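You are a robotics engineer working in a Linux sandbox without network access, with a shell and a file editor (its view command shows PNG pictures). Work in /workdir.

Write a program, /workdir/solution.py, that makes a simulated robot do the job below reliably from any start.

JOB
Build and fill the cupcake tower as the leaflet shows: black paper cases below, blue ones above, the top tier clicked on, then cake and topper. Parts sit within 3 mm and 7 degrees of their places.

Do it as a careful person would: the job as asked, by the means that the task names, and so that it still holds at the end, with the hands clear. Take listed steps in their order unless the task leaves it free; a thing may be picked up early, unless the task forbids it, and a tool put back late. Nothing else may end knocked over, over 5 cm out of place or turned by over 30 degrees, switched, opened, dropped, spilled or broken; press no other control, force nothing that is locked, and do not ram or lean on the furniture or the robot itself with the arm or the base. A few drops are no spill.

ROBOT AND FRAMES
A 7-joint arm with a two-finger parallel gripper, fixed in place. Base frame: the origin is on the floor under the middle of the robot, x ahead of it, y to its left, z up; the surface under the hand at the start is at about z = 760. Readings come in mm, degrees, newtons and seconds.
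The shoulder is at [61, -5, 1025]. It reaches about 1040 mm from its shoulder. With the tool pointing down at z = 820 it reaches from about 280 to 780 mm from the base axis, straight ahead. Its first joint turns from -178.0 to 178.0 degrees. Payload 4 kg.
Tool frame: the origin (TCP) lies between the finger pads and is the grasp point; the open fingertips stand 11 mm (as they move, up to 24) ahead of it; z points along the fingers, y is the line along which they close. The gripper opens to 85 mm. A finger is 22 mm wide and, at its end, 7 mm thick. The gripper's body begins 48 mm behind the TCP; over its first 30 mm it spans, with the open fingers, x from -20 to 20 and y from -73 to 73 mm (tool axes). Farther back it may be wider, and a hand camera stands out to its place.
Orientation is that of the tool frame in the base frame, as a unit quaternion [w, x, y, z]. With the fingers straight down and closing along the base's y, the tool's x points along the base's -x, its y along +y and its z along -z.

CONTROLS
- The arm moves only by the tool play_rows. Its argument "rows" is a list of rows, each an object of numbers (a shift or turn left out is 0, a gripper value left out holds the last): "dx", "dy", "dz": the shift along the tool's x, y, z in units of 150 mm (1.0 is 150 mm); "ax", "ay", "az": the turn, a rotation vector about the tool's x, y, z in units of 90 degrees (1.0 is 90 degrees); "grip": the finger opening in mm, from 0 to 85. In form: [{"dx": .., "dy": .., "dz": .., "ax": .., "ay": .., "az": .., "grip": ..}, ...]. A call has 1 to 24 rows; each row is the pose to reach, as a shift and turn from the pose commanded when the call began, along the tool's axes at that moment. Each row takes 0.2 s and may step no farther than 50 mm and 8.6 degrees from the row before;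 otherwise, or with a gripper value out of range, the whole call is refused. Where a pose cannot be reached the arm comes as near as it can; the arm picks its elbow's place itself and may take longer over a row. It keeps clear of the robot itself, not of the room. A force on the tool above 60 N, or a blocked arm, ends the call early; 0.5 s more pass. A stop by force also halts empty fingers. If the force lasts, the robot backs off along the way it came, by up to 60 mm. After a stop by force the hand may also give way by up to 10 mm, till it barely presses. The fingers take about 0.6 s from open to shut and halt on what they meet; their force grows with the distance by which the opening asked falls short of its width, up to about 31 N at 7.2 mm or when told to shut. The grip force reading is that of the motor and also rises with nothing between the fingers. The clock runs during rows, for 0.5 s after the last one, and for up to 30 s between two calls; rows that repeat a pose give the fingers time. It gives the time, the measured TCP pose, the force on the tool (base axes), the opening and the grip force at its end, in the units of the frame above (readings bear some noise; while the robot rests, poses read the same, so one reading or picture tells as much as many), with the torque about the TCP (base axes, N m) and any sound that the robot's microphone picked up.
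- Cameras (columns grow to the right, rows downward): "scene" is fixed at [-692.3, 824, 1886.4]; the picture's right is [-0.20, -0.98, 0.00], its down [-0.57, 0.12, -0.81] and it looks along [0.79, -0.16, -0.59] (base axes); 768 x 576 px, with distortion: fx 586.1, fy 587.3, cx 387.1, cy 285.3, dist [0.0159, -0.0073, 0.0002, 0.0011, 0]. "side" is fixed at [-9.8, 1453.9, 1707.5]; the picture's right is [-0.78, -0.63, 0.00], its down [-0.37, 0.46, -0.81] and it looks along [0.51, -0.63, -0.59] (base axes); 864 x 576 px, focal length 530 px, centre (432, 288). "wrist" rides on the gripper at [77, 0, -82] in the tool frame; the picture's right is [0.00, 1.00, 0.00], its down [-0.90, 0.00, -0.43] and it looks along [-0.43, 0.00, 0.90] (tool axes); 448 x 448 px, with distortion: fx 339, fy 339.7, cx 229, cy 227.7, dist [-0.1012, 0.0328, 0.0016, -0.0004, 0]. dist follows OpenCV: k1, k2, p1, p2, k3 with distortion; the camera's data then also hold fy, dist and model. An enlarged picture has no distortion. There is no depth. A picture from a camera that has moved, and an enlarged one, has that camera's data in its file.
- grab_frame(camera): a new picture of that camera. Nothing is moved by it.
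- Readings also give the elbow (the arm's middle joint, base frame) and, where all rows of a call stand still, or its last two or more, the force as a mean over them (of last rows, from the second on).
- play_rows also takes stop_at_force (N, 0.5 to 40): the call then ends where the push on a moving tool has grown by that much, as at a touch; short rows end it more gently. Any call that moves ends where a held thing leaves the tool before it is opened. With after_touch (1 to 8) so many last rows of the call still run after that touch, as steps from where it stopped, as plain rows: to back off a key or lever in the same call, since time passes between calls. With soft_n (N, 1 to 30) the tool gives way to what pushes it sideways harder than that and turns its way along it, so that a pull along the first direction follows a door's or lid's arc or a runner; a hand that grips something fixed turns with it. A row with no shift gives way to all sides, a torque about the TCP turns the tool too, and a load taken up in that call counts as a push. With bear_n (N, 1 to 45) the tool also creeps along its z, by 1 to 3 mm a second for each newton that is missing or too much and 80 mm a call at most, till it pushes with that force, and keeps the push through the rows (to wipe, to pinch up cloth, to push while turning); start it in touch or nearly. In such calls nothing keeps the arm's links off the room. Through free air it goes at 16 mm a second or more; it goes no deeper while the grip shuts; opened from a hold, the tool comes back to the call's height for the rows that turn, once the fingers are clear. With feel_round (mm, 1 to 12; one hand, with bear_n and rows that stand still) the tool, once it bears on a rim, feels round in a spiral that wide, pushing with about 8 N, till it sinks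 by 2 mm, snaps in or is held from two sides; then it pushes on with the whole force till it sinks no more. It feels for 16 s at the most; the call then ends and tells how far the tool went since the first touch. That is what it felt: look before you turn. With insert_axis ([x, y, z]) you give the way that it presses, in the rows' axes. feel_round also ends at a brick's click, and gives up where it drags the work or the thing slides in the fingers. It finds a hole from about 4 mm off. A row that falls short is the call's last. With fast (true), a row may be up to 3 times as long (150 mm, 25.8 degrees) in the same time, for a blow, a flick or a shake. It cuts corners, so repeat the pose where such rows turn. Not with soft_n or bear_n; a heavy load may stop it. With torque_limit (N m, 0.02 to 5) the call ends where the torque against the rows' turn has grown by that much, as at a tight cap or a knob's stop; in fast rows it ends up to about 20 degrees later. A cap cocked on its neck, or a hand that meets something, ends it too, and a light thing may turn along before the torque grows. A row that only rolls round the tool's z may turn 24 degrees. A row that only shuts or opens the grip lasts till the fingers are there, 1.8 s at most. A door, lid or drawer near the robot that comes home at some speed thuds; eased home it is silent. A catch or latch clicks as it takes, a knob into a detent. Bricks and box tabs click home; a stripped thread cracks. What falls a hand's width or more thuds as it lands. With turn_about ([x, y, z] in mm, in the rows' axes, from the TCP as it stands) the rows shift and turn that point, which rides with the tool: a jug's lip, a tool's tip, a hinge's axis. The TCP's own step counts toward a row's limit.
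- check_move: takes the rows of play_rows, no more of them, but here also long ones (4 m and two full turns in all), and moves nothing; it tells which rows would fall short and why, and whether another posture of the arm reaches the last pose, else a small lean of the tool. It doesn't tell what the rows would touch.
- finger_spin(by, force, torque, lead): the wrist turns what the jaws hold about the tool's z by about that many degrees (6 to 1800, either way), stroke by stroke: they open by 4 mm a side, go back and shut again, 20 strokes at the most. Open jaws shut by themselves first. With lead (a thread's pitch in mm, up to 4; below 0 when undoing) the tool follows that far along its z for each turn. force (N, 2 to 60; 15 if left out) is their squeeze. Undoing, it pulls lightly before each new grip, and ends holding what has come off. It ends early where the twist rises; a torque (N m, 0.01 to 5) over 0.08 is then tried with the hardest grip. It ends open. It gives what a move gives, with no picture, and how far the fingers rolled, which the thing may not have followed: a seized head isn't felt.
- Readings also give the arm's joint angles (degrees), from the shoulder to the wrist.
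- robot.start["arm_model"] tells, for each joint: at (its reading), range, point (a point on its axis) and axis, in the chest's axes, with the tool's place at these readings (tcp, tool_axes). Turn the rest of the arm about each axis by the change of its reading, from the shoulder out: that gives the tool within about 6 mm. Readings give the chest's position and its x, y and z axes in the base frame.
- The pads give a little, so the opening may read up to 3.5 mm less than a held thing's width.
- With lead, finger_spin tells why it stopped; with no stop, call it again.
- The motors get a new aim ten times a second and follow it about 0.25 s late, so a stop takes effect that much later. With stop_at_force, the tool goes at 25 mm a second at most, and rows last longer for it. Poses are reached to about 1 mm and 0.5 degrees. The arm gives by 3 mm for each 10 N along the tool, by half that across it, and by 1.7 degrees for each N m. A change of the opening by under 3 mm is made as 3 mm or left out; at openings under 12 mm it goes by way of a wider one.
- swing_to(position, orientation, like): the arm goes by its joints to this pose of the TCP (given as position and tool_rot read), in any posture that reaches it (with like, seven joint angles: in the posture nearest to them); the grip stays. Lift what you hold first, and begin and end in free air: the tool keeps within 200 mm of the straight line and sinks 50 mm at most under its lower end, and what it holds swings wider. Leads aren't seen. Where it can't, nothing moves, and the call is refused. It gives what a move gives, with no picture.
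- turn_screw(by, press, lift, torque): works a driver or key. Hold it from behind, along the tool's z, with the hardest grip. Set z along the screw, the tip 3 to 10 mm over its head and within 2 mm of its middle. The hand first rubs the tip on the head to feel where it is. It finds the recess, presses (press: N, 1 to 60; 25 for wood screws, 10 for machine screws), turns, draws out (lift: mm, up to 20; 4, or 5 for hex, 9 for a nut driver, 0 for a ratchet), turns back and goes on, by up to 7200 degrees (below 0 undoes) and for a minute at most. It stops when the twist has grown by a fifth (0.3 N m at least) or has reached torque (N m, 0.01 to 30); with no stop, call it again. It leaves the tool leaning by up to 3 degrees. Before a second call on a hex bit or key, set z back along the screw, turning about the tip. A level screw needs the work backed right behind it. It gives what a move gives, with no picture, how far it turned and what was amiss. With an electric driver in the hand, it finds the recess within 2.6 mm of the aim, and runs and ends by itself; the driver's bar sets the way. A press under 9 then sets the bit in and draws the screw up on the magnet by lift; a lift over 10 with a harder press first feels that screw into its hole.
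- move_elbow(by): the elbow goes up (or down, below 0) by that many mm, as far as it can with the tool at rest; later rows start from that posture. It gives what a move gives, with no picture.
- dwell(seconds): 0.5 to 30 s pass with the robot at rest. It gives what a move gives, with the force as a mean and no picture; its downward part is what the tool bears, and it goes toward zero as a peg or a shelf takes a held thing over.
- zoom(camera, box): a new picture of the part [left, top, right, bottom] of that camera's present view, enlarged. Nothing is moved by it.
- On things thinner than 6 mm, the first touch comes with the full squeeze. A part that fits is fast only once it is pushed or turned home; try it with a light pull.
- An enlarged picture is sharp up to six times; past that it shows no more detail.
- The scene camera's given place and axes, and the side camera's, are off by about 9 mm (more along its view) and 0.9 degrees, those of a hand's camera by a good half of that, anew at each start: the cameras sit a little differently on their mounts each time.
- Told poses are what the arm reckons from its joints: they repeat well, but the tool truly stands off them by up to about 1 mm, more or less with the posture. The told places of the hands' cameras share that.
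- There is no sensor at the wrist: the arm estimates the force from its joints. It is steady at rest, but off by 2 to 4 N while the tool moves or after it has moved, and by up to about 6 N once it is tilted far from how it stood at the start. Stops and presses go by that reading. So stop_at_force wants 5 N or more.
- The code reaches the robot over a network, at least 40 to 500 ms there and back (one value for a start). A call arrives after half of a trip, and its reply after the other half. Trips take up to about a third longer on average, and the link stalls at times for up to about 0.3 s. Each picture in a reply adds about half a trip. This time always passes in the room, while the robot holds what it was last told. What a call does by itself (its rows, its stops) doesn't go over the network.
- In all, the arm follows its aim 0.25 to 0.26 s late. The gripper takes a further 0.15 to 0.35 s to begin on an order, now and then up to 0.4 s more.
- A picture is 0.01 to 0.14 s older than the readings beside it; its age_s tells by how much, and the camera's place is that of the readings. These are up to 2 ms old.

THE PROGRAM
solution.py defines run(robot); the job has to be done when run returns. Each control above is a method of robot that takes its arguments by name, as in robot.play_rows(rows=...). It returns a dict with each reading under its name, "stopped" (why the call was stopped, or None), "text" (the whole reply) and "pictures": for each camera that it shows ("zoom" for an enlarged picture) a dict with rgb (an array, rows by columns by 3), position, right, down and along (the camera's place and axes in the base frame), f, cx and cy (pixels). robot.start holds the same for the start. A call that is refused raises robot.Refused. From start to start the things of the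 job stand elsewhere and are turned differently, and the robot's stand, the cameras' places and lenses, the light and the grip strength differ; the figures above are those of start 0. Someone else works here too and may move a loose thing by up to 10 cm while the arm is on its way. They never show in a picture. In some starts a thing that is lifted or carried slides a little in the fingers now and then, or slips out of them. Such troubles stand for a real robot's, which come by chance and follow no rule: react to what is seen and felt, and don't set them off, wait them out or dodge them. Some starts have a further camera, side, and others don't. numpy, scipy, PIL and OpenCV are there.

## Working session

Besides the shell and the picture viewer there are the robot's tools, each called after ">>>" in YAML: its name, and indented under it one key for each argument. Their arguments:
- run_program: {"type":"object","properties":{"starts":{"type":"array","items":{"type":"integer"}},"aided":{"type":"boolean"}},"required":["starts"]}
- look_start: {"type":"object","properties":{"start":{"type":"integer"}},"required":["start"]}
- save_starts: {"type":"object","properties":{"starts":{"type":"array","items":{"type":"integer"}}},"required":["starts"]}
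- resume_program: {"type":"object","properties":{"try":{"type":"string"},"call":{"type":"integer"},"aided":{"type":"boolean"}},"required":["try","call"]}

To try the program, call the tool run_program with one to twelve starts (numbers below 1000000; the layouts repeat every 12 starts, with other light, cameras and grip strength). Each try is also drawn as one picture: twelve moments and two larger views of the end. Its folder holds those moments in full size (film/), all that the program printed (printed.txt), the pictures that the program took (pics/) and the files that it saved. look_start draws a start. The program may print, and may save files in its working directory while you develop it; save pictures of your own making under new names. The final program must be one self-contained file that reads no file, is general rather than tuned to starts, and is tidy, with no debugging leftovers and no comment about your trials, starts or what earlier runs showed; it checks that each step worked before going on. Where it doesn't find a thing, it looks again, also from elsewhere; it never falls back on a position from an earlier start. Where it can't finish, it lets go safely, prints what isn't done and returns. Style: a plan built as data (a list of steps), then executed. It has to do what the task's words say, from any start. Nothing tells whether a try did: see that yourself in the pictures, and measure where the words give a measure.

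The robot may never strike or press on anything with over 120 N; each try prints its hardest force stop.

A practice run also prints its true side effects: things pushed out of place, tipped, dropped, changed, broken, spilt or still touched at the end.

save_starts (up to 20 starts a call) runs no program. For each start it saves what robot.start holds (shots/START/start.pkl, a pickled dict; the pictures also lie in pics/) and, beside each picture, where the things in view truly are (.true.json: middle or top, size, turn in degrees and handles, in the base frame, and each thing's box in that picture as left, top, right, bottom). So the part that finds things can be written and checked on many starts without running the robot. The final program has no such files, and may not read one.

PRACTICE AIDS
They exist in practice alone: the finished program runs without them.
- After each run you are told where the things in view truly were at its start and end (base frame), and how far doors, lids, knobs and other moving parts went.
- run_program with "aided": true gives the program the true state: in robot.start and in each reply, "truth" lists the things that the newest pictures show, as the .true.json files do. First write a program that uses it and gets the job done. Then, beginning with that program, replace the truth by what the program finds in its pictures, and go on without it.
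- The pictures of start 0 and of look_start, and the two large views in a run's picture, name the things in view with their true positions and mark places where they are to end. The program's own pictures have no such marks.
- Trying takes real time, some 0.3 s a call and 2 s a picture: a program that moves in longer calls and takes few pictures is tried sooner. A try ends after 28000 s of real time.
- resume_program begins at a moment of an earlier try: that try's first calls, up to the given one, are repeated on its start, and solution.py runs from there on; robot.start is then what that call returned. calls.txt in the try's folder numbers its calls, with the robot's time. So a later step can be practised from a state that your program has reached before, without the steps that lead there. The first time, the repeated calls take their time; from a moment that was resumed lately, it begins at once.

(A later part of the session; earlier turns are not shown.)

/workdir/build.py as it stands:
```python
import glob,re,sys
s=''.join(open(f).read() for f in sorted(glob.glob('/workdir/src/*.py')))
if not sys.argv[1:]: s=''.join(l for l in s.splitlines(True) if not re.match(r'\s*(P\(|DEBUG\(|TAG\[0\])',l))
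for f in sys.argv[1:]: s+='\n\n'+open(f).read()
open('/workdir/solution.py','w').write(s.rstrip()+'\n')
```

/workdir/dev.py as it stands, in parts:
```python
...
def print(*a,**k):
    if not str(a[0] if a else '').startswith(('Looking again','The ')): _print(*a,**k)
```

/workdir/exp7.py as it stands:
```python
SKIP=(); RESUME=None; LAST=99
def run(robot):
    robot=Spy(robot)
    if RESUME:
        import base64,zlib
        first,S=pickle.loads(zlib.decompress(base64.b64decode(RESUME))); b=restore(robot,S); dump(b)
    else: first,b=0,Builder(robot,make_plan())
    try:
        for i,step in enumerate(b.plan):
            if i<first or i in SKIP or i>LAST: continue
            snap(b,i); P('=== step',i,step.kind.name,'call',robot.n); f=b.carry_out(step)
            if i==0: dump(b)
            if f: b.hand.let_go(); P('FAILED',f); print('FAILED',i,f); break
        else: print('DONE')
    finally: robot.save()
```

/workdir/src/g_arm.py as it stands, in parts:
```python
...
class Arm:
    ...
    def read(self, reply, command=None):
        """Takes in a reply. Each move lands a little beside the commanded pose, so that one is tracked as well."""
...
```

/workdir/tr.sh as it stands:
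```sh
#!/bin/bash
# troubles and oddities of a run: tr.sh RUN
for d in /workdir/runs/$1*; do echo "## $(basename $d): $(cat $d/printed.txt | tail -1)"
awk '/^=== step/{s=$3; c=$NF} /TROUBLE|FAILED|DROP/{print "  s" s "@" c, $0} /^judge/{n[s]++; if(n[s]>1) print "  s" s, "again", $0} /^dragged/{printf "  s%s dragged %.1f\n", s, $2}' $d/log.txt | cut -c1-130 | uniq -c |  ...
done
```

View /workdir/runs/061_start223/film.png

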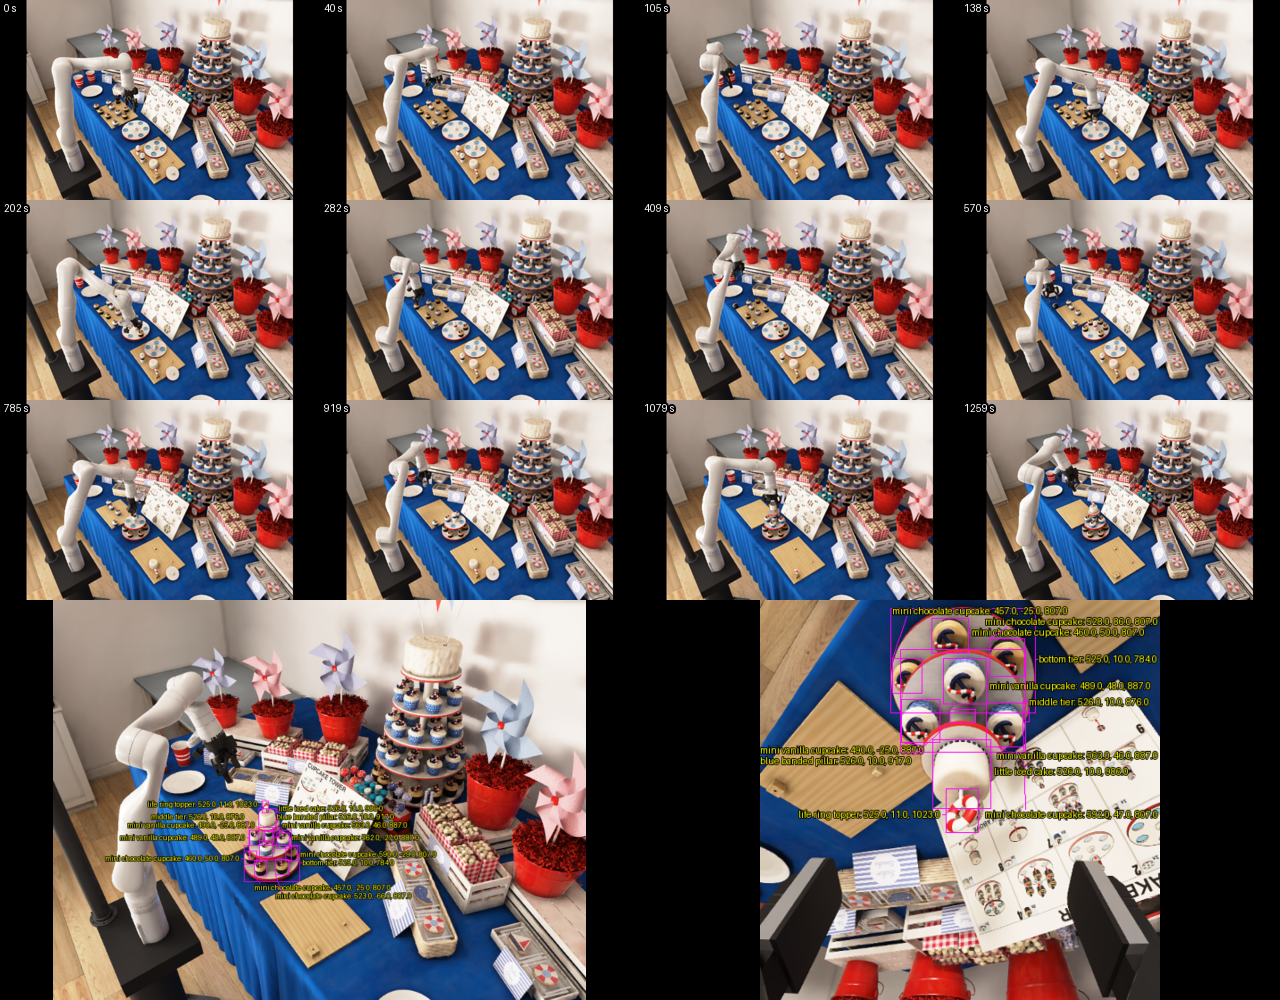

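>>> run_program:
  starts: [224,225,226,227,228,229,230,231,232,233,234,235]

```text
start 224: the program ran to its end; ended at 886 s after 451 calls; force stops 0; side effects: none; picture: runs/062_start224/film.png
truly, at the start (base frame, mm): bottom tier middle [444.0, 476.0, 784.0], turned -47.0 degrees; mini chocolate cupcake middle [192.0, 785.0, 793.0], turned -80.0 degrees; mini chocolate cupcake middle [300.0, 678.0, 793.0], turned -43.0 degrees; mini chocolate cupcake middle [184.0, 667.0, 793.0], turned -110.0 degrees; mini chocolate cupcake middle [298.0, 557.0, 793.0], turned 45.0 degrees; mini chocolate cupcake middle [65.0, 687.0, 793.0], turned 47.0 degrees; mini chocolate cupcake middle [140.0, 564.0, 793.0], turned -72.0 degrees; mini vanilla cupcake middle [246.0, 731.0, 793.0], turned -68.0 degrees; mini vanilla cupcake middle [138.0, 731.0, 793.0], turned -31.0 degrees; mini vanilla cupcake middle [246.0, 624.0, 793.0], turned -64.0 degrees; mini vanilla cupcake middle [246.0, 516.0, 793.0], turned -27.0 degrees; red banded pillar middle [566.0, 144.0, 806.0], turned -87.0 degrees; blue banded pillar middle [757.0, 61.0, 776.0], turned -134.0 degrees; middle tier middle [599.0, 295.0, 787.0], turned -45.0 degrees; little iced cake middle [648.0, 155.0, 791.0], turned 134.0 degrees; life ring topper middle [650.0, 83.0, 804.0], turned -45.0 degrees
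truly, at the end (base frame, mm): bottom tier middle [444.0, 476.0, 784.0], turned -47.0 degrees; mini chocolate cupcake middle [422.0, 404.0, 807.0], turned -47.0 degrees; mini chocolate cupcake middle [371.0, 460.0, 807.0], turned -48.0 degrees; mini chocolate cupcake middle [467.0, 549.0, 807.0], turned -47.0 degrees; mini chocolate cupcake middle [394.0, 532.0, 807.0], turned -47.0 degrees; mini chocolate cupcake middle [496.0, 420.0, 807.0], turned -48.0 degrees; mini chocolate cupcake middle [519.0, 493.0, 807.0], turned -48.0 degrees; mini vanilla cupcake middle [497.0, 475.0, 887.0], turned -48.0 degrees; mini vanilla cupcake middle [445.0, 425.0, 887.0], turned -50.0 degrees; mini vanilla cupcake middle [395.0, 477.0, 887.0], turned -48.0 degrees; mini vanilla cupcake middle [446.0, 528.0, 887.0], turned -48.0 degrees; red banded pillar middle [445.0, 476.0, 833.0], turned -48.0 degrees; blue banded pillar middle [446.0, 476.0, 917.0], turned -48.0 degrees; middle tier middle [446.0, 476.0, 876.0], turned -47.0 degrees; little iced cake middle [446.0, 475.0, 986.0], turned 131.0 degrees; life ring topper middle [447.0, 476.0, 1023.0], turned -48.0 degrees
The tower is built, and each part was seen to sit right.

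start 225: the program ran to its end; ended at 1030 s after 519 calls; force stops 0; side effects: none; picture: runs/062_start225/film.png
truly, at the start (base frame, mm): bottom tier middle [446.0, 415.0, 784.0], turned -45.0 degrees; mini chocolate cupcake middle [122.0, 746.0, 793.0], turned -79.0 degrees; mini chocolate cupcake middle [232.0, 641.0, 793.0], turned -42.0 degrees; mini chocolate cupcake middle [80.0, 581.0, 793.0], turned -17.0 degrees; mini chocolate cupcake middle [301.0, 548.0, 793.0], turned 37.0 degrees; mini chocolate cupcake middle [17.0, 636.0, 793.0], turned -71.0 degrees; mini chocolate cupcake middle [127.0, 531.0, 793.0], turned -34.0 degrees; mini vanilla cupcake middle [126.0, 638.0, 793.0], turned -171.0 degrees; mini vanilla cupcake middle [42.0, 703.0, 793.0], turned -129.0 degrees; mini vanilla cupcake middle [179.0, 586.0, 793.0], turned -63.0 degrees; mini vanilla cupcake middle [228.0, 406.0, 781.0], turned -175.0 degrees; red banded pillar middle [460.0, 162.0, 806.0], turned 102.0 degrees; blue banded pillar middle [533.0, 130.0, 804.0], turned -42.0 degrees; middle tier middle [601.0, 235.0, 787.0], turned -42.0 degrees; little iced cake middle [595.0, 64.0, 791.0], turned 172.0 degrees; life ring topper middle [663.0, 26.0, 804.0], turned -42.0 degrees
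truly, at the end (base frame, mm): bottom tier middle [446.0, 415.0, 784.0], turned -45.0 degrees; mini chocolate cupcake middle [426.0, 342.0, 807.0], turned -44.0 degrees; mini chocolate cupcake middle [393.0, 470.0, 807.0], turned -46.0 degrees; mini chocolate cupcake middle [500.0, 361.0, 807.0], turned -43.0 degrees; mini chocolate cupcake middle [520.0, 435.0, 807.0], turned -47.0 degrees; mini chocolate cupcake middle [466.0, 489.0, 807.0], turned -45.0 degrees; mini chocolate cupcake middle [373.0, 396.0, 807.0], turned -45.0 degrees; mini vanilla cupcake middle [446.0, 467.0, 887.0], turned -45.0 degrees; mini vanilla cupcake middle [448.0, 365.0, 887.0], turned -46.0 degrees; mini vanilla cupcake middle [394.0, 414.0, 887.0], turned -44.0 degrees; mini vanilla cupcake middle [499.0, 417.0, 887.0], turned -45.0 degrees; red banded pillar middle [446.0, 415.0, 833.0], turned 136.0 degrees; blue banded pillar middle [447.0, 415.0, 917.0], turned 45.0 degrees; middle tier middle [447.0, 415.0, 876.0], turned -44.0 degrees; little iced cake middle [446.0, 415.0, 986.0], turned 169.0 degrees; life ring topper middle [447.0, 413.0, 1023.0], turned -46.0 degrees
The topper doesn't sit right yet.
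The tower is built, and each part was seen to sit right.

start 226: the program ran to its end; ended at 1216 s after 639 calls; force stops 0; side effects: none; picture: runs/062_start226/film.png
truly, at the start (base frame, mm): bottom tier middle [507.0, 418.0, 784.0], turned -49.0 degrees; mini chocolate cupcake middle [178.0, 728.0, 793.0], turned 6.0 degrees; mini chocolate cupcake middle [326.0, 634.0, 793.0], turned -40.0 degrees; mini chocolate cupcake middle [218.0, 628.0, 793.0], turned -73.0 degrees; mini chocolate cupcake middle [362.0, 518.0, 793.0], turned -106.0 degrees; mini chocolate cupcake middle [152.0, 585.0, 793.0], turned -166.0 degrees; mini chocolate cupcake middle [210.0, 505.0, 793.0], turned 73.0 degrees; mini vanilla cupcake middle [269.0, 684.0, 793.0], turned -65.0 degrees; mini vanilla cupcake middle [36.0, 664.0, 781.0], turned 55.0 degrees; mini vanilla cupcake middle [275.0, 577.0, 793.0], turned -61.0 degrees; mini vanilla cupcake middle [297.0, 456.0, 793.0], turned -72.0 degrees; red banded pillar middle [543.0, 197.0, 806.0], turned -45.0 degrees; blue banded pillar middle [593.0, 115.0, 804.0], turned 135.0 degrees; middle tier middle [662.0, 253.0, 787.0], turned -45.0 degrees; little iced cake middle [655.0, 78.0, 791.0], turned -147.0 degrees; life ring topper middle [714.0, 41.0, 804.0], turned -45.0 degrees
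truly, at the end (base frame, mm): bottom tier middle [507.0, 418.0, 784.0], turned -49.0 degrees; mini chocolate cupcake middle [483.0, 347.0, 807.0], turned -49.0 degrees; mini chocolate cupcake middle [532.0, 491.0, 807.0], turned -48.0 degrees; mini chocolate cupcake middle [433.0, 404.0, 807.0], turned -48.0 degrees; mini chocolate cupcake middle [558.0, 361.0, 807.0], turned -49.0 degrees; mini chocolate cupcake middle [582.0, 434.0, 807.0], turned -49.0 degrees; mini chocolate cupcake middle [457.0, 475.0, 807.0], turned -49.0 degrees; mini vanilla cupcake middle [506.0, 368.0, 887.0], turned -47.0 degrees; mini vanilla cupcake middle [558.0, 418.0, 887.0], turned -47.0 degrees; mini vanilla cupcake middle [455.0, 421.0, 887.0], turned -47.0 degrees; mini vanilla cupcake middle [510.0, 470.0, 887.0], turned -48.0 degrees; red banded pillar middle [507.0, 419.0, 833.0], turned 41.0 degrees; blue banded pillar middle [507.0, 419.0, 917.0], turned -138.0 degrees; middle tier middle [507.0, 419.0, 876.0], turned -47.0 degrees; little iced cake middle [508.0, 419.0, 986.0], turned -150.0 degrees; life ring topper middle [509.0, 418.0, 1023.0], turned -48.0 degrees
Looking again, as the cupcake in a blue case can't be reached.
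Looking again, as the cake has slipped.
The tower is built, and each part was seen to sit right.

start 227: the program ran to its end; ended at 1002 s after 451 calls; force stops 0; side effects: none; picture: runs/062_start227/film.png
truly, at the start (base frame, mm): bottom tier middle [492.0, 429.0, 784.0], turned -43.0 degrees; mini chocolate cupcake middle [228.0, 750.0, 793.0], turned -80.0 degrees; mini chocolate cupcake middle [335.0, 642.0, 793.0], turned -43.0 degrees; mini chocolate cupcake middle [228.0, 642.0, 793.0], turned -76.0 degrees; mini chocolate cupcake middle [165.0, 565.0, 793.0], turned 39.0 degrees; mini chocolate cupcake middle [100.0, 602.0, 793.0], turned 114.0 degrees; mini chocolate cupcake middle [224.0, 479.0, 793.0], turned 30.0 degrees; mini vanilla cupcake middle [298.0, 448.0, 793.0], turned -50.0 degrees; mini vanilla cupcake middle [174.0, 696.0, 793.0], turned -31.0 degrees; mini vanilla cupcake middle [281.0, 588.0, 793.0], turned -64.0 degrees; mini vanilla cupcake middle [337.0, 519.0, 793.0], turned 171.0 degrees; red banded pillar middle [461.0, 260.0, 776.0], turned -132.0 degrees; blue banded pillar middle [577.0, 120.0, 804.0], turned 175.0 degrees; middle tier middle [652.0, 254.0, 787.0], turned -43.0 degrees; little iced cake middle [676.0, 114.0, 791.0], turned -43.0 degrees; life ring topper middle [712.0, 45.0, 804.0], turned -43.0 degrees
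truly, at the end (base frame, mm): bottom tier middle [492.0, 429.0, 784.0], turned -43.0 degrees; mini chocolate cupcake middle [475.0, 355.0, 807.0], turned -42.0 degrees; mini chocolate cupcake middle [420.0, 407.0, 807.0], turned -43.0 degrees; mini chocolate cupcake middle [509.0, 504.0, 807.0], turned -43.0 degrees; mini chocolate cupcake middle [436.0, 481.0, 807.0], turned -43.0 degrees; mini chocolate cupcake middle [565.0, 452.0, 807.0], turned -43.0 degrees; mini chocolate cupcake middle [548.0, 378.0, 807.0], turned -42.0 degrees; mini vanilla cupcake middle [440.0, 430.0, 887.0], turned -44.0 degrees; mini vanilla cupcake middle [544.0, 428.0, 887.0], turned -45.0 degrees; mini vanilla cupcake middle [491.0, 378.0, 887.0], turned -46.0 degrees; mini vanilla cupcake middle [492.0, 482.0, 887.0], turned -45.0 degrees; red banded pillar middle [492.0, 429.0, 833.0], turned -135.0 degrees; blue banded pillar middle [492.0, 429.0, 917.0], turned -139.0 degrees; middle tier middle [492.0, 429.0, 876.0], turned -46.0 degrees; little iced cake middle [492.0, 429.0, 986.0], turned -40.0 degrees; life ring topper middle [494.0, 429.0, 1023.0], turned -43.0 degrees
The tower is built, and each part was seen to sit right.

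start 228: the program ran to its end; ended at 997 s after 482 calls; force stops 0; side effects: none; picture: runs/062_start228/film.png
truly, at the start (base frame, mm): bottom tier middle [424.0, 473.0, 784.0], turned -43.0 degrees; mini chocolate cupcake middle [163.0, 811.0, 793.0], turned -79.0 degrees; mini chocolate cupcake middle [272.0, 705.0, 793.0], turned -42.0 degrees; mini chocolate cupcake middle [119.0, 661.0, 793.0], turned -17.0 degrees; mini chocolate cupcake middle [297.0, 603.0, 793.0], turned 36.0 degrees; mini chocolate cupcake middle [26.0, 704.0, 793.0], turned 47.0 degrees; mini chocolate cupcake middle [166.0, 596.0, 793.0], turned -34.0 degrees; mini vanilla cupcake middle [217.0, 758.0, 793.0], turned -67.0 degrees; mini vanilla cupcake middle [110.0, 756.0, 793.0], turned -30.0 degrees; mini vanilla cupcake middle [219.0, 650.0, 793.0], turned -63.0 degrees; mini vanilla cupcake middle [196.0, 523.0, 793.0], turned 65.0 degrees; red banded pillar middle [537.0, 206.0, 806.0], turned 37.0 degrees; blue banded pillar middle [409.0, 278.0, 795.0], turned 32.0 degrees; middle tier middle [605.0, 307.0, 787.0], turned -46.0 degrees; little iced cake middle [583.0, 139.0, 791.0], turned 9.0 degrees; life ring topper middle [654.0, 94.0, 804.0], turned -46.0 degrees
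truly, at the end (base frame, mm): bottom tier middle [424.0, 473.0, 784.0], turned -43.0 degrees; mini chocolate cupcake middle [407.0, 399.0, 807.0], turned -41.0 degrees; mini chocolate cupcake middle [352.0, 451.0, 807.0], turned -42.0 degrees; mini chocolate cupcake middle [480.0, 422.0, 807.0], turned -42.0 degrees; mini chocolate cupcake middle [368.0, 524.0, 807.0], turned -43.0 degrees; mini chocolate cupcake middle [441.0, 547.0, 807.0], turned -44.0 degrees; mini chocolate cupcake middle [496.0, 495.0, 807.0], turned -45.0 degrees; mini vanilla cupcake middle [477.0, 476.0, 887.0], turned -42.0 degrees; mini vanilla cupcake middle [428.0, 422.0, 887.0], turned -43.0 degrees; mini vanilla cupcake middle [373.0, 469.0, 887.0], turned -42.0 degrees; mini vanilla cupcake middle [422.0, 524.0, 887.0], turned -41.0 degrees; red banded pillar middle [424.0, 473.0, 833.0], turned 139.0 degrees; blue banded pillar middle [425.0, 472.0, 917.0], turned 136.0 degrees; middle tier middle [425.0, 472.0, 876.0], turned -42.0 degrees; little iced cake middle [426.0, 472.0, 986.0], turned 14.0 degrees; life ring topper middle [425.0, 471.0, 1023.0], turned -42.0 degrees
Looking again, as the cupcake in a black case is no longer where it was.
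The tower is built, and each part was seen to sit right.

start 229: the program ran to its end; ended at 757 s after 420 calls; force stops 0; side effects: none; picture: runs/062_start229/film.png
truly, at the start (base frame, mm): bottom tier middle [438.0, 496.0, 784.0], turned -46.0 degrees; mini chocolate cupcake middle [314.0, 622.0, 793.0], turned -50.0 degrees; mini chocolate cupcake middle [271.0, 695.0, 793.0], turned -48.0 degrees; mini chocolate cupcake middle [164.0, 703.0, 793.0], turned -81.0 degrees; mini chocolate cupcake middle [262.0, 587.0, 793.0], turned -44.0 degrees; mini chocolate cupcake middle [52.0, 690.0, 793.0], turned 85.0 degrees; mini chocolate cupcake middle [113.0, 616.0, 793.0], turned 156.0 degrees; mini vanilla cupcake middle [222.0, 752.0, 793.0], turned -73.0 degrees; mini vanilla cupcake middle [136.0, 819.0, 793.0], turned -89.0 degrees; mini vanilla cupcake middle [213.0, 645.0, 793.0], turned -69.0 degrees; mini vanilla cupcake middle [208.0, 501.0, 793.0], turned 170.0 degrees; red banded pillar middle [457.0, 244.0, 806.0], turned 88.0 degrees; blue banded pillar middle [525.0, 205.0, 804.0], turned -43.0 degrees; middle tier middle [595.0, 310.0, 787.0], turned -43.0 degrees; little iced cake middle [570.0, 128.0, 791.0], turned 106.0 degrees; life ring topper middle [655.0, 100.0, 804.0], turned -43.0 degrees
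truly, at the end (base frame, mm): bottom tier middle [438.0, 496.0, 784.0], turned -46.0 degrees; mini chocolate cupcake middle [459.0, 570.0, 807.0], turned -45.0 degrees; mini chocolate cupcake middle [364.0, 478.0, 807.0], turned -46.0 degrees; mini chocolate cupcake middle [418.0, 424.0, 807.0], turned -45.0 degrees; mini chocolate cupcake middle [385.0, 550.0, 807.0], turned -46.0 degrees; mini chocolate cupcake middle [512.0, 516.0, 807.0], turned -48.0 degrees; mini chocolate cupcake middle [491.0, 441.0, 807.0], turned -46.0 degrees; mini vanilla cupcake middle [438.0, 446.0, 887.0], turned -47.0 degrees; mini vanilla cupcake middle [490.0, 498.0, 887.0], turned -45.0 degrees; mini vanilla cupcake middle [387.0, 496.0, 887.0], turned -49.0 degrees; mini vanilla cupcake middle [438.0, 549.0, 887.0], turned -48.0 degrees; red banded pillar middle [438.0, 496.0, 833.0], turned 135.0 degrees; blue banded pillar middle [438.0, 497.0, 917.0], turned 46.0 degrees; middle tier middle [438.0, 497.0, 876.0], turned -45.0 degrees; little iced cake middle [439.0, 496.0, 986.0], turned 106.0 degrees; life ring topper middle [438.0, 495.0, 1023.0], turned -46.0 degrees
The tower is built, and each part was seen to sit right.

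start 230: the program ran to its end; ended at 1232 s after 612 calls; force stops 0; side effects: none; picture: runs/062_start230/film.png
truly, at the start (base frame, mm): bottom tier middle [492.0, 411.0, 784.0], turned -43.0 degrees; mini chocolate cupcake middle [177.0, 581.0, 793.0], turned -140.0 degrees; mini chocolate cupcake middle [329.0, 623.0, 793.0], turned 144.0 degrees; mini chocolate cupcake middle [227.0, 642.0, 793.0], turned -76.0 degrees; mini chocolate cupcake middle [369.0, 539.0, 793.0], turned 13.0 degrees; mini chocolate cupcake middle [75.0, 629.0, 793.0], turned 81.0 degrees; mini chocolate cupcake middle [227.0, 535.0, 793.0], turned -35.0 degrees; mini vanilla cupcake middle [281.0, 696.0, 793.0], turned -68.0 degrees; mini vanilla cupcake middle [146.0, 788.0, 781.0], turned 88.0 degrees; mini vanilla cupcake middle [123.0, 701.0, 793.0], turned -157.0 degrees; mini vanilla cupcake middle [323.0, 470.0, 793.0], turned -29.0 degrees; red banded pillar middle [541.0, 192.0, 806.0], turned 51.0 degrees; blue banded pillar middle [605.0, 123.0, 804.0], turned -48.0 degrees; middle tier middle [685.0, 220.0, 787.0], turned -48.0 degrees; little iced cake middle [695.0, 78.0, 791.0], turned -48.0 degrees; life ring topper middle [724.0, 5.0, 804.0], turned -48.0 degrees
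truly, at the end (base frame, mm): bottom tier middle [492.0, 411.0, 784.0], turned -43.0 degrees; mini chocolate cupcake middle [437.0, 464.0, 807.0], turned -44.0 degrees; mini chocolate cupcake middle [475.0, 338.0, 807.0], turned -42.0 degrees; mini chocolate cupcake middle [509.0, 486.0, 807.0], turned -43.0 degrees; mini chocolate cupcake middle [547.0, 360.0, 807.0], turned -42.0 degrees; mini chocolate cupcake middle [565.0, 434.0, 807.0], turned -44.0 degrees; mini chocolate cupcake middle [420.0, 390.0, 807.0], turned -44.0 degrees; mini vanilla cupcake middle [495.0, 360.0, 887.0], turned -44.0 degrees; mini vanilla cupcake middle [546.0, 413.0, 887.0], turned -44.0 degrees; mini vanilla cupcake middle [442.0, 410.0, 887.0], turned -43.0 degrees; mini vanilla cupcake middle [492.0, 464.0, 887.0], turned -43.0 degrees; red banded pillar middle [492.0, 411.0, 833.0], turned 137.0 degrees; blue banded pillar middle [493.0, 412.0, 917.0], turned -133.0 degrees; middle tier middle [493.0, 411.0, 876.0], turned -43.0 degrees; little iced cake middle [494.0, 411.0, 986.0], turned -47.0 degrees; life ring topper middle [494.0, 409.0, 1023.0], turned -43.0 degrees
Looking again, as the cupcake in a black case is no longer where it was.
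Looking again, as the arm was stopped on its way: it fell short.
Looking again, as the arm was stopped on its way: it fell short.
The tower is built, and each part was seen to sit right.

start 231: the program ran to its end; ended at 1201 s after 551 calls; force stops 0; side effects: none; picture: runs/062_start231/film.png
truly, at the start (base frame, mm): bottom tier middle [366.0, 477.0, 784.0], turned -44.0 degrees; mini chocolate cupcake middle [100.0, 807.0, 793.0], turned -84.0 degrees; mini chocolate cupcake middle [198.0, 692.0, 793.0], turned -47.0 degrees; mini chocolate cupcake middle [28.0, 654.0, 793.0], turned 17.0 degrees; mini chocolate cupcake middle [190.0, 585.0, 793.0], turned -43.0 degrees; mini chocolate cupcake middle [-53.0, 787.0, 781.0], turned -138.0 degrees; mini chocolate cupcake middle [83.0, 593.0, 793.0], turned -39.0 degrees; mini vanilla cupcake middle [149.0, 749.0, 793.0], turned -72.0 degrees; mini vanilla cupcake middle [70.0, 727.0, 793.0], turned -153.0 degrees; mini vanilla cupcake middle [141.0, 642.0, 793.0], turned -68.0 degrees; mini vanilla cupcake middle [157.0, 508.0, 793.0], turned -52.0 degrees; red banded pillar middle [406.0, 250.0, 806.0], turned 46.0 degrees; blue banded pillar middle [448.0, 222.0, 804.0], turned -45.0 degrees; middle tier middle [521.0, 323.0, 787.0], turned -45.0 degrees; little iced cake middle [475.0, 132.0, 788.0], turned 95.0 degrees; life ring topper middle [573.0, 111.0, 804.0], turned -45.0 degrees
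truly, at the end (base frame, mm): bottom tier middle [366.0, 477.0, 784.0], turned -44.0 degrees; mini chocolate cupcake middle [294.0, 457.0, 807.0], turned -43.0 degrees; mini chocolate cupcake middle [311.0, 531.0, 807.0], turned -44.0 degrees; mini chocolate cupcake middle [385.0, 551.0, 807.0], turned -45.0 degrees; mini chocolate cupcake middle [421.0, 424.0, 807.0], turned -46.0 degrees; mini chocolate cupcake middle [347.0, 402.0, 807.0], turned -46.0 degrees; mini chocolate cupcake middle [439.0, 498.0, 807.0], turned -45.0 degrees; mini vanilla cupcake middle [368.0, 426.0, 887.0], turned -44.0 degrees; mini vanilla cupcake middle [418.0, 478.0, 887.0], turned -43.0 degrees; mini vanilla cupcake middle [315.0, 476.0, 887.0], turned -44.0 degrees; mini vanilla cupcake middle [367.0, 529.0, 887.0], turned -43.0 degrees; red banded pillar middle [366.0, 477.0, 833.0], turned 46.0 degrees; blue banded pillar middle [367.0, 477.0, 917.0], turned -137.0 degrees; middle tier middle [367.0, 477.0, 876.0], turned -44.0 degrees; little iced cake middle [366.0, 478.0, 986.0], turned 5.0 degrees; life ring topper middle [365.0, 476.0, 1023.0], turned -44.0 degrees
Looking again, as the cupcake in a black case has slipped.
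The cupcake in a black case doesn't sit right yet.
The tower is built, and each part was seen to sit right.

start 232: the program ran to its end; ended at 862 s after 444 calls; force stops 0; side effects: none; picture: runs/062_start232/film.png
truly, at the start (base frame, mm): bottom tier middle [463.0, 448.0, 784.0], turned -46.0 degrees; mini chocolate cupcake middle [180.0, 664.0, 793.0], turned -127.0 degrees; mini chocolate cupcake middle [296.0, 666.0, 793.0], turned -44.0 degrees; mini chocolate cupcake middle [197.0, 526.0, 793.0], turned -66.0 degrees; mini chocolate cupcake middle [342.0, 593.0, 793.0], turned 49.0 degrees; mini chocolate cupcake middle [39.0, 670.0, 793.0], turned -10.0 degrees; mini chocolate cupcake middle [127.0, 620.0, 793.0], turned -139.0 degrees; mini vanilla cupcake middle [244.0, 721.0, 793.0], turned -69.0 degrees; mini vanilla cupcake middle [136.0, 723.0, 793.0], turned -32.0 degrees; mini vanilla cupcake middle [272.0, 563.0, 793.0], turned -15.0 degrees; mini vanilla cupcake middle [280.0, 438.0, 781.0], turned 38.0 degrees; red banded pillar middle [486.0, 231.0, 806.0], turned -179.0 degrees; blue banded pillar middle [542.0, 193.0, 804.0], turned -36.0 degrees; middle tier middle [631.0, 268.0, 787.0], turned -43.0 degrees; little iced cake middle [608.0, 86.0, 791.0], turned -23.0 degrees; life ring topper middle [691.0, 59.0, 804.0], turned -43.0 degrees
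truly, at the end (base frame, mm): bottom tier middle [463.0, 448.0, 784.0], turned -46.0 degrees; mini chocolate cupcake middle [389.0, 431.0, 807.0], turned -47.0 degrees; mini chocolate cupcake middle [441.0, 376.0, 807.0], turned -47.0 degrees; mini chocolate cupcake middle [411.0, 503.0, 807.0], turned -46.0 degrees; mini chocolate cupcake middle [484.0, 522.0, 807.0], turned -46.0 degrees; mini chocolate cupcake middle [516.0, 394.0, 807.0], turned -44.0 degrees; mini chocolate cupcake middle [537.0, 467.0, 807.0], turned -47.0 degrees; mini vanilla cupcake middle [462.0, 397.0, 887.0], turned -46.0 degrees; mini vanilla cupcake middle [412.0, 449.0, 887.0], turned -46.0 degrees; mini vanilla cupcake middle [464.0, 500.0, 887.0], turned -46.0 degrees; mini vanilla cupcake middle [514.0, 446.0, 887.0], turned -49.0 degrees; red banded pillar middle [463.0, 448.0, 833.0], turned -137.0 degrees; blue banded pillar middle [463.0, 448.0, 917.0], turned -136.0 degrees; middle tier middle [463.0, 448.0, 876.0], turned -46.0 degrees; little iced cake middle [463.0, 448.0, 986.0], turned -24.0 degrees; life ring topper middle [462.0, 450.0, 1023.0], turned -46.0 degrees
The tower is built, and each part was seen to sit right.

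start 233: the program ran to its end; ended at 984 s after 528 calls; force stops 0; side effects: none; picture: runs/062_start233/film.png
truly, at the start (base frame, mm): bottom tier middle [388.0, 460.0, 784.0], turned -51.0 degrees; mini chocolate cupcake middle [-22.0, 694.0, 793.0], turned -89.0 degrees; mini chocolate cupcake middle [205.0, 669.0, 793.0], turned -44.0 degrees; mini chocolate cupcake middle [79.0, 642.0, 793.0], turned 56.0 degrees; mini chocolate cupcake middle [199.0, 551.0, 793.0], turned -178.0 degrees; mini chocolate cupcake middle [46.0, 729.0, 793.0], turned -61.0 degrees; mini chocolate cupcake middle [95.0, 564.0, 793.0], turned -36.0 degrees; mini vanilla cupcake middle [152.0, 724.0, 793.0], turned -69.0 degrees; mini vanilla cupcake middle [21.0, 599.0, 793.0], turned 67.0 degrees; mini vanilla cupcake middle [150.0, 616.0, 793.0], turned -65.0 degrees; mini vanilla cupcake middle [142.0, 498.0, 793.0], turned 70.0 degrees; red banded pillar middle [493.0, 157.0, 806.0], turned 129.0 degrees; blue banded pillar middle [627.0, 172.0, 804.0], turned -100.0 degrees; middle tier middle [553.0, 279.0, 787.0], turned -45.0 degrees; little iced cake middle [412.0, 227.0, 791.0], turned 49.0 degrees; life ring topper middle [605.0, 67.0, 804.0], turned -45.0 degrees
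truly, at the end (base frame, mm): bottom tier middle [388.0, 460.0, 784.0], turned -51.0 degrees; mini chocolate cupcake middle [313.0, 448.0, 807.0], turned -51.0 degrees; mini chocolate cupcake middle [415.0, 532.0, 807.0], turned -51.0 degrees; mini chocolate cupcake middle [436.0, 402.0, 807.0], turned -50.0 degrees; mini chocolate cupcake middle [463.0, 472.0, 807.0], turned -51.0 degrees; mini chocolate cupcake middle [361.0, 389.0, 807.0], turned -49.0 degrees; mini chocolate cupcake middle [339.0, 519.0, 807.0], turned -51.0 degrees; mini vanilla cupcake middle [440.0, 456.0, 887.0], turned -50.0 degrees; mini vanilla cupcake middle [393.0, 512.0, 887.0], turned -49.0 degrees; mini vanilla cupcake middle [338.0, 466.0, 887.0], turned -50.0 degrees; mini vanilla cupcake middle [383.0, 411.0, 887.0], turned -50.0 degrees; red banded pillar middle [388.0, 460.0, 833.0], turned -141.0 degrees; blue banded pillar middle [388.0, 461.0, 917.0], turned -51.0 degrees; middle tier middle [388.0, 461.0, 876.0], turned -51.0 degrees; little iced cake middle [389.0, 461.0, 986.0], turned 43.0 degrees; life ring topper middle [389.0, 460.0, 1023.0], turned -51.0 degrees
Looking again, as the cupcake in a black case is no longer where it was.
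Looking again, as the cupcake in a black case has slipped.
The tower is built, and each part was seen to sit right.

start 234: the program ran to its end; ended at 996 s after 465 calls; force stops 0; side effects: none; picture: runs/062_start234/film.png
truly, at the start (base frame, mm): bottom tier middle [347.0, 477.0, 784.0], turned -122.0 degrees; mini chocolate cupcake middle [80.0, 810.0, 793.0], turned -77.0 degrees; mini chocolate cupcake middle [192.0, 707.0, 793.0], turned -40.0 degrees; mini chocolate cupcake middle [85.0, 702.0, 793.0], turned -73.0 degrees; mini chocolate cupcake middle [215.0, 618.0, 793.0], turned 131.0 degrees; mini chocolate cupcake middle [-14.0, 675.0, 793.0], turned -11.0 degrees; mini chocolate cupcake middle [64.0, 567.0, 793.0], turned 70.0 degrees; mini vanilla cupcake middle [136.0, 758.0, 793.0], turned -65.0 degrees; mini vanilla cupcake middle [0.0, 780.0, 793.0], turned -161.0 degrees; mini vanilla cupcake middle [117.0, 624.0, 793.0], turned 32.0 degrees; mini vanilla cupcake middle [158.0, 544.0, 793.0], turned 53.0 degrees; red banded pillar middle [395.0, 253.0, 806.0], turned -46.0 degrees; blue banded pillar middle [430.0, 200.0, 804.0], turned 106.0 degrees; middle tier middle [516.0, 307.0, 787.0], turned -46.0 degrees; little iced cake middle [487.0, 161.0, 791.0], turned -136.0 degrees; life ring topper middle [563.0, 94.0, 804.0], turned -46.0 degrees
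truly, at the end (base frame, mm): bottom tier middle [347.0, 477.0, 784.0], turned -122.0 degrees; mini chocolate cupcake middle [272.0, 480.0, 807.0], turned -121.0 degrees; mini chocolate cupcake middle [311.0, 544.0, 807.0], turned -122.0 degrees; mini chocolate cupcake middle [388.0, 543.0, 807.0], turned -122.0 degrees; mini chocolate cupcake middle [307.0, 412.0, 807.0], turned -122.0 degrees; mini chocolate cupcake middle [424.0, 475.0, 807.0], turned -122.0 degrees; mini chocolate cupcake middle [384.0, 410.0, 807.0], turned -123.0 degrees; mini vanilla cupcake middle [398.0, 490.0, 887.0], turned -122.0 degrees; mini vanilla cupcake middle [362.0, 428.0, 887.0], turned -121.0 degrees; mini vanilla cupcake middle [336.0, 528.0, 887.0], turned -120.0 degrees; mini vanilla cupcake middle [299.0, 466.0, 887.0], turned -123.0 degrees; red banded pillar middle [348.0, 478.0, 833.0], turned -32.0 degrees; blue banded pillar middle [348.0, 478.0, 917.0], turned 58.0 degrees; middle tier middle [348.0, 478.0, 876.0], turned -31.0 degrees; little iced cake middle [347.0, 478.0, 986.0], turned -137.0 degrees; life ring topper middle [348.0, 477.0, 1023.0], turned 58.0 degrees
The tower is built, and each part was seen to sit right.

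start 235: the program ran to its end; ended at 988 s after 466 calls; force stops 0; side effects: none; picture: runs/062_start235/film.png
truly, at the start (base frame, mm): bottom tier middle [525.0, 10.0, 784.0], turned -92.0 degrees; mini chocolate cupcake middle [591.0, 419.0, 793.0], turned -125.0 degrees; mini chocolate cupcake middle [591.0, 267.0, 793.0], turned -88.0 degrees; mini chocolate cupcake middle [407.0, 459.0, 793.0], turned 169.0 degrees; mini chocolate cupcake middle [538.0, 193.0, 793.0], turned 91.0 degrees; mini chocolate cupcake middle [408.0, 373.0, 793.0], turned 5.0 degrees; mini chocolate cupcake middle [429.0, 282.0, 793.0], turned 1.0 degrees; mini vanilla cupcake middle [505.0, 367.0, 793.0], turned 173.0 degrees; mini vanilla cupcake middle [513.0, 440.0, 793.0], turned 118.0 degrees; mini vanilla cupcake middle [515.0, 267.0, 793.0], turned -109.0 degrees; mini vanilla cupcake middle [434.0, 164.0, 793.0], turned 10.0 degrees; red banded pillar middle [426.0, -185.0, 806.0], turned 127.0 degrees; blue banded pillar middle [413.0, -256.0, 804.0], turned 61.0 degrees; middle tier middle [537.0, -225.0, 787.0], turned -93.0 degrees; little iced cake middle [445.0, -333.0, 791.0], turned -93.0 degrees; life ring topper middle [415.0, -405.0, 804.0], turned -93.0 degrees
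truly, at the end (base frame, mm): bottom tier middle [525.0, 10.0, 784.0], turned -92.0 degrees; mini chocolate cupcake middle [458.0, -25.0, 807.0], turned -93.0 degrees; mini chocolate cupcake middle [461.0, 50.0, 807.0], turned -91.0 degrees; mini chocolate cupcake middle [592.0, 47.0, 807.0], turned -93.0 degrees; mini chocolate cupcake middle [529.0, 86.0, 807.0], turned -92.0 degrees; mini chocolate cupcake middle [589.0, -30.0, 807.0], turned -93.0 degrees; mini chocolate cupcake middle [522.0, -66.0, 807.0], turned -93.0 degrees; mini vanilla cupcake middle [489.0, 47.0, 887.0], turned -89.0 degrees; mini vanilla cupcake middle [488.0, -26.0, 887.0], turned -90.0 degrees; mini vanilla cupcake middle [561.0, 48.0, 887.0], turned -93.0 degrees; mini vanilla cupcake middle [563.0, -25.0, 887.0], turned -91.0 degrees; red banded pillar middle [525.0, 10.0, 833.0], turned 179.0 degrees; blue banded pillar middle [526.0, 10.0, 917.0], turned 93.0 degrees; middle tier middle [526.0, 10.0, 876.0], turned -89.0 degrees; little iced cake middle [526.0, 10.0, 986.0], turned -95.0 degrees; life ring topper middle [524.0, 10.0, 1023.0], turned -92.0 degrees
Looking again, as the cupcake in a blue case has slipped.
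The tower is built, and each part was seen to sit right.
```

```bash
cd /workdir; awk '{d=$2-p; p=$2; printf "%s:%s%s(%.1f) ", $1, substr($4,1,1), ($4=="swing_to"||$4=="move_elbow")?toupper($4):"", d}' runs/062_start230/calls.txt | fold -w 4000 | tr ' ' '\n' | awk -F'[()]' '$2>6.5 || /SWING/' | tr '\n' ' '; echo; python3 - <<'E'
import json,glob
import numpy as np
for f in sorted(glob.glob('/workdir/runs/062_start230/pics/*zoom*.json'))[:0]: print(f)
fs=sorted(glob.glob('/workdir/runs/062_start230/pics/*.json'))
print(len(fs)); print(fs[5]); print(open(fs[5]).read()[:600])
E
```

```text
39:p(32.9) 107:p(8.5) 356:p(7.5) 
157
/workdir/runs/062_start230/pics/006_zoom.json
{"position": [347.4, 568.1, 1048.2], "right": [0.732, 0.6813, 0.0015], "down": [0.5198, -0.5599, 0.6453], "along": [0.4405, -0.4715, -0.7639], "f": 314.6, "cx": 228.8, "cy": 228.9, "age_s": 0.02}
```

```bash
cd /workdir && python3 build.py dev.py exp7.py
```

```text
(no output)
```

>>> run_program:
  starts: [230]
  aided: true

```text
start 230: the program ran to its end; ended at 1401 s after 672 calls; force stops 0; side effects: none; picture: runs/063_start230/film.png
truly, at the start (base frame, mm): bottom tier middle [492.0, 411.0, 784.0], turned -43.0 degrees; mini chocolate cupcake middle [177.0, 581.0, 793.0], turned -140.0 degrees; mini chocolate cupcake middle [329.0, 623.0, 793.0], turned 144.0 degrees; mini chocolate cupcake middle [227.0, 642.0, 793.0], turned -76.0 degrees; mini chocolate cupcake middle [369.0, 539.0, 793.0], turned 13.0 degrees; mini chocolate cupcake middle [75.0, 629.0, 793.0], turned 81.0 degrees; mini chocolate cupcake middle [227.0, 535.0, 793.0], turned -35.0 degrees; mini vanilla cupcake middle [281.0, 696.0, 793.0], turned -68.0 degrees; mini vanilla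 cupcake middle [146.0, 788.0, 781.0], turned 88.0 degrees; mini vanilla cupcake middle [123.0, 701.0, 793.0], turned -157.0 degrees; mini vanilla cupcake middle [323.0, 470.0, 793.0], turned -29.0 degrees; red banded pillar middle [541.0, 192.0, 806.0], turned 51.0 degrees; blue banded pillar middle [605.0, 123.0, 804.0], turned -48.0 degrees; middle tier middle [685.0, 220.0, 787.0], turned -48.0 degrees; little iced cake middle [695.0, 78.0, 791.0], turned -48.0 degrees; life ring topper middle [724.0, 5.0, 804.0], turned -48.0 degrees
truly, at the end (base frame, mm): bottom tier middle [492.0, 411.0, 784.0], turned -43.0 degrees; mini chocolate cupcake middle [419.0, 390.0, 807.0], turned -44.0 degrees; mini chocolate cupcake middle [510.0, 486.0, 807.0], turned -44.0 degrees; mini chocolate cupcake middle [475.0, 338.0, 807.0], turned -43.0 degrees; mini chocolate cupcake middle [436.0, 464.0, 807.0], turned -42.0 degrees; mini chocolate cupcake middle [565.0, 434.0, 807.0], turned -43.0 degrees; mini chocolate cupcake middle [548.0, 360.0, 807.0], turned -43.0 degrees; mini vanilla cupcake middle [495.0, 361.0, 887.0], turned -44.0 degrees; mini vanilla cupcake middle [545.0, 414.0, 887.0], turned -43.0 degrees; mini vanilla cupcake middle [441.0, 410.0, 887.0], turned -43.0 degrees; mini vanilla cupcake middle [492.0, 464.0, 887.0], turned -42.0 degrees; red banded pillar middle [492.0, 412.0, 833.0], turned 137.0 degrees; blue banded pillar middle [493.0, 412.0, 917.0], turned -132.0 degrees; middle tier middle [493.0, 412.0, 876.0], turned -43.0 degrees; little iced cake middle [493.0, 411.0, 986.0], turned -47.0 degrees; life ring topper middle [492.0, 413.0, 1023.0], turned -43.0 degrees
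DONE
```

```bash
cd /workdir && cp final_v2.py solution.py && ./tr.sh 063; grep -n -B7 -A3 "fell short" runs/063_start230/log.txt | cut -c1-230 | head -40
```

```text
## 063_start230: DONE
s9 dragged 0.2
s13@315 TROUBLE the cupcake in a blue case can't be brought to its place
2   s13@315 TROUBLE the cupcake in a blue case can't be reached
s13@315 TROUBLE the cupcake in a blue case can't be brought to its place
```

```bash
cd /workdir && awk '/^=== step 13/{f=1} /^=== step 14/{f=0} f' runs/063_start230/log.txt | grep -E "TROUBLE|^merits|^measure a|^load|^survey|g=40.7|stopped" | cut -c1-150 | head -70
```

```text
merits [-inf]
  #333 play 20 g=40.7  669.1 [140.1, 786.1, 796.8] j [85, 69, 2, 37, -2, 57, -126] F [1.2, -0.1, 1.4] o 41.3 0.0 stopped in row 9: the held thing left
  #334 play 20 g=40.7  673.8 [140.1, 786.1, 796.8] j [85, 69, 2, 37, -2, 57, -126] F [1.2, -0.2, 1.2] o 41.6 0.4  ['mean force: [1.2, -0.11, 1.22]']
load  a blue case [30.   0.1 14.4] y90.6 t90.2 d [-0.3 -0.  -0.8] [-0.  -0.3  0. ] met 0.20 rate 0.00
load  a blue case [29.9  0.2 14.8] y91.1 t90.4 d [-0.4  0.1 -0.4] [-0.1 -0.5  0.1] met 0.19 rate 0.00
load  a blue case [32.4  3.9 31. ] y-87.2 t90.6 d [ 2.1  3.8 15.8] [-165.    -0.5   -0.7] met 0.34 rate 0.00
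load  a blue case [26.5  2.5 22.8] y96.3 t91.2 d [-3.9  2.4  7.6] [-10.2  -1.8   4.3] met 0.45 rate 0.00
load  a blue case [25.8  1.8  9.2] y-84.2 t76.0 d [-4.6  1.7 -6. ] [105.7  12.8 -11.1] met 0.48 rate 0.00
load  a blue case [28.3  4.4 32.5] y129.8 t112.2 d [-2.1  4.2 17.3] [ -2.6 -22.5   6.9] met 0.49 rate 0.00
load  a blue case [24.7  1.5 -1.4] y-20.7 t52.1 d [ -5.6   1.4 -16.6] [ 39.6  37.2 -11.3] met 0.39 rate 0.00
load  a blue case [19.8  1.9 37.8] y145.3 t137.1 d [-10.5   1.7  22.6] [ -1.5 -47.3   2.5] met 0.48 rate 0.00
load  a blue case [16.2  0.  -8.6] y30.5 t30.4 d [-14.2  -0.1 -23.8] [ 0.3 59.5 -0.1] met 0.26 rate 0.00
load  a blue case [14.4 -0.  38.5] y148.0 t145.2 d [-15.9  -0.2  23.3] [ -0.  -55.3  -0.1] met 0.67 rate 0.00
TROUBLE the cupcake in a blue case can't be brought to its place
load  a blue case [14.3 -0.  38.8] y148.1 t145.2 d [-0.1 -0.   0.3] [-0.   0.   0.1] met 0.62 rate 0.00
load  a blue case [14.3 -0.  38.8] y148.0 t145.2 d [-0.1  0.   0.4] [-0.2  0.   0.1] met 0.64 rate 0.00
load  a blue case [15.3  3.7 55.1] y-52.1 t147.4 d [ 0.8  3.8 16.6] [ 8.87e+01 -1.00e-01  1.33e+02] met 0.43 rate 0.00
load  a blue case [14.2  0.2 40. ] y147.7 t144.1 d [-0.3  0.2  1.5] [-0.5  1.1  0.4] met 0.69 rate 0.00
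survey 4 4 0
merits [-inf]
TROUBLE the cupcake in a blue case can't be reached
survey 4 4 0
merits [-inf]
TROUBLE the cupcake in a blue case can't be reached
survey 4 4 0
merits [-inf]
  #474 play 20 g=40.7  990.5 [141.5, 789.5, 793.7] j [78, 72, 13, 36, -41, 61, -108] F [0.5, 0.2, 0.5] o 41.6 0.1  ['mean force: [0.36, 0.22, 0.47]']
load  a blue case [28.2 -0.3  5.1] y119.8 t69.7 d [ 0.3 -0.3 -0.3] [-107.9    0.5   39.3] met 0.34 rate 0.00
load  a blue case [27.3 -0.6  3.2] y127.6 t68.2 d [-0.6 -0.7 -2.2] [-112.7    2.    42.4] met 0.55 rate 0.00
load  a blue case [30.   0.7  9.4] y86.1 t69.7 d [2.1 0.7 4. ] [-42.3   0.3  15.3] met 0.52 rate 0.00
load  a blue case [30.4 -0.9 10.6] y123.9 t75.3 d [ 2.5 -1.   5.2] [-120.3   -1.8   36.7] met 0.64 rate 0.00
load  a blue case [24.  -0.3  1.9] y-158.8 t49.1 d [-3.9 -0.4 -3.5] [-138.4    5.5   81.1] met 0.51 rate 0.00
load  a blue case [31.8 -0.5 14.9] y96.5 t100.2 d [ 3.9 -0.6  9.5] [-20.6 -29.7   0.9] met 0.66 rate 0.00
load  a blue case [14.6  0.7 -6.2] y-157.9 t31.1 d [-13.3   0.6 -11.6] [-127.6    5.9  105.1] met 0.38 rate 0.00
load  a blue case [32.9 -0.5 19.5] y-95.9 t109.9 d [ 5.  -0.6 14.1] [112.  -27.6  -0.9] met 0.76 rate 0.00
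TROUBLE the cupcake in a blue case can't be brought to its place
load  a blue case [32.8 -0.4 19.6] y105.7 t110.2 d [-0.1  0.1  0.1] [-117.4    2.5  -42.9] met 0.76 rate 0.00
load  a blue case [32.8 -0.4 19.7] y105.7 t110.3 d [-0.1  0.1  0.2] [-117.3    2.5  -43. ] met 0.74 rate 0.00
load  a blue case [36.3 -0.3 33.2] y103.6 t112.9 d [ 3.4  0.2 13.7] [-120.7    2.7  -48.3] met 0.86 rate 0.00
load  a blue case [32.9 -0.4 19.6] y105.7 t110.3 d [-0.   0.1  0.1] [-117.4    2.5  -43. ] met 0.76 rate 0.00
  #483 play 4  {'stop_at_force': 6} 1002.8 [173.2, 578.4, 797.6] j [64, 50, 1, 86, -44, 47, -51] F [0.4, 0.0, 1.8] o 41.6 0.5 stopped in row 4: the fo
  #484 play 1  {'stop_at_force': 6} 1004.1 [173.1, 578.4, 797.7] j [64, 50, 1, 86, -44, 47, -50] F [-0.1, -0.2, 1.7] o 41.6 0.6 stopped in row 1: the 
survey 4 4 0
merits [-inf]
  #533 play 20 g=40.7  1124.5 [156.9, 587.5, 797.5] j [120, 78, 46, 54, 7, 78, -113] F [0.0, -0.6, 1.1] o 41.6 0.1  ['mean force: [0.07, -0.53, 1.09]'
load  a blue case [12.3 -0.2 45.6] y137.4 t155.6 d [-0.6 -0.2  3.1] [-12.7  -1.8 -27.3] met 0.19 rate 0.00
load  a blue case [ 9.6  2.  44.9] y90.7 t160.4 d [-3.3  2.   2.4] [-33.2  -7.4 -73.3] met 0.38 rate 0.00
load  a blue case [12.3 -0.1 45.8] y137.4 t155.9 d [-0.6 -0.1  3.4] [-12.6  -2.  -27.5] met 0.24 rate 0.00
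load  a blue case [ 1.3 -0.7 41.1] y153.9 t175.8 d [-11.6  -0.7  -1.4] [ -3.8 -21.9 -16. ] met 0.76 rate 0.00
load  a blue case [ 1.1 -0.2 42.3] y169.0 t176.2 d [-0.2  0.4  1.3] [ 1.  -0.5 15.1] met 0.86 rate 0.00
load  a blue case [ 1.1 -0.2 42.3] y169.0 t176.3 d [-0.2  0.4  1.2] [ 1.  -0.6 15. ] met 0.86 rate 0.00
load  a blue case [ 0.9 -0.4 42.5] y168.6 t176.2 d [-0.2 -0.2  0.2] [ 0.2  0.  -0.4] met 0.88 rate 0.00
load  a blue case [ 0.8 -0.5 42.7] y168.3 t176.1 d [-0.3 -0.2  0.4] [ 0.3  0.  -0.7] met 0.85 rate 0.00
merits [43.6]
  #557 play 20 g=40.7  1160.1 [155.8, 592.8, 804.0] j [75, 54, -12, 68, 11, 60, -59] F [0.0, 0.6, 0.7] o 40.8 1.1  ['mean force: [-0.01, 0.61, 0.58]']
load  a blue case [ 0.4 -0.2 34.8] y-149.8 t178.6 d [ 0.3 -0.2 -0.5] [0.3 1.3 0.3] met 0.86 rate 0.00
load  a blue case [ 0.5 -0.4 34.9] y-149.4 t178.2 d [ 0.4 -0.4 -0.4] [0.6 1.5 0.7] met 0.85 rate 0.00
```

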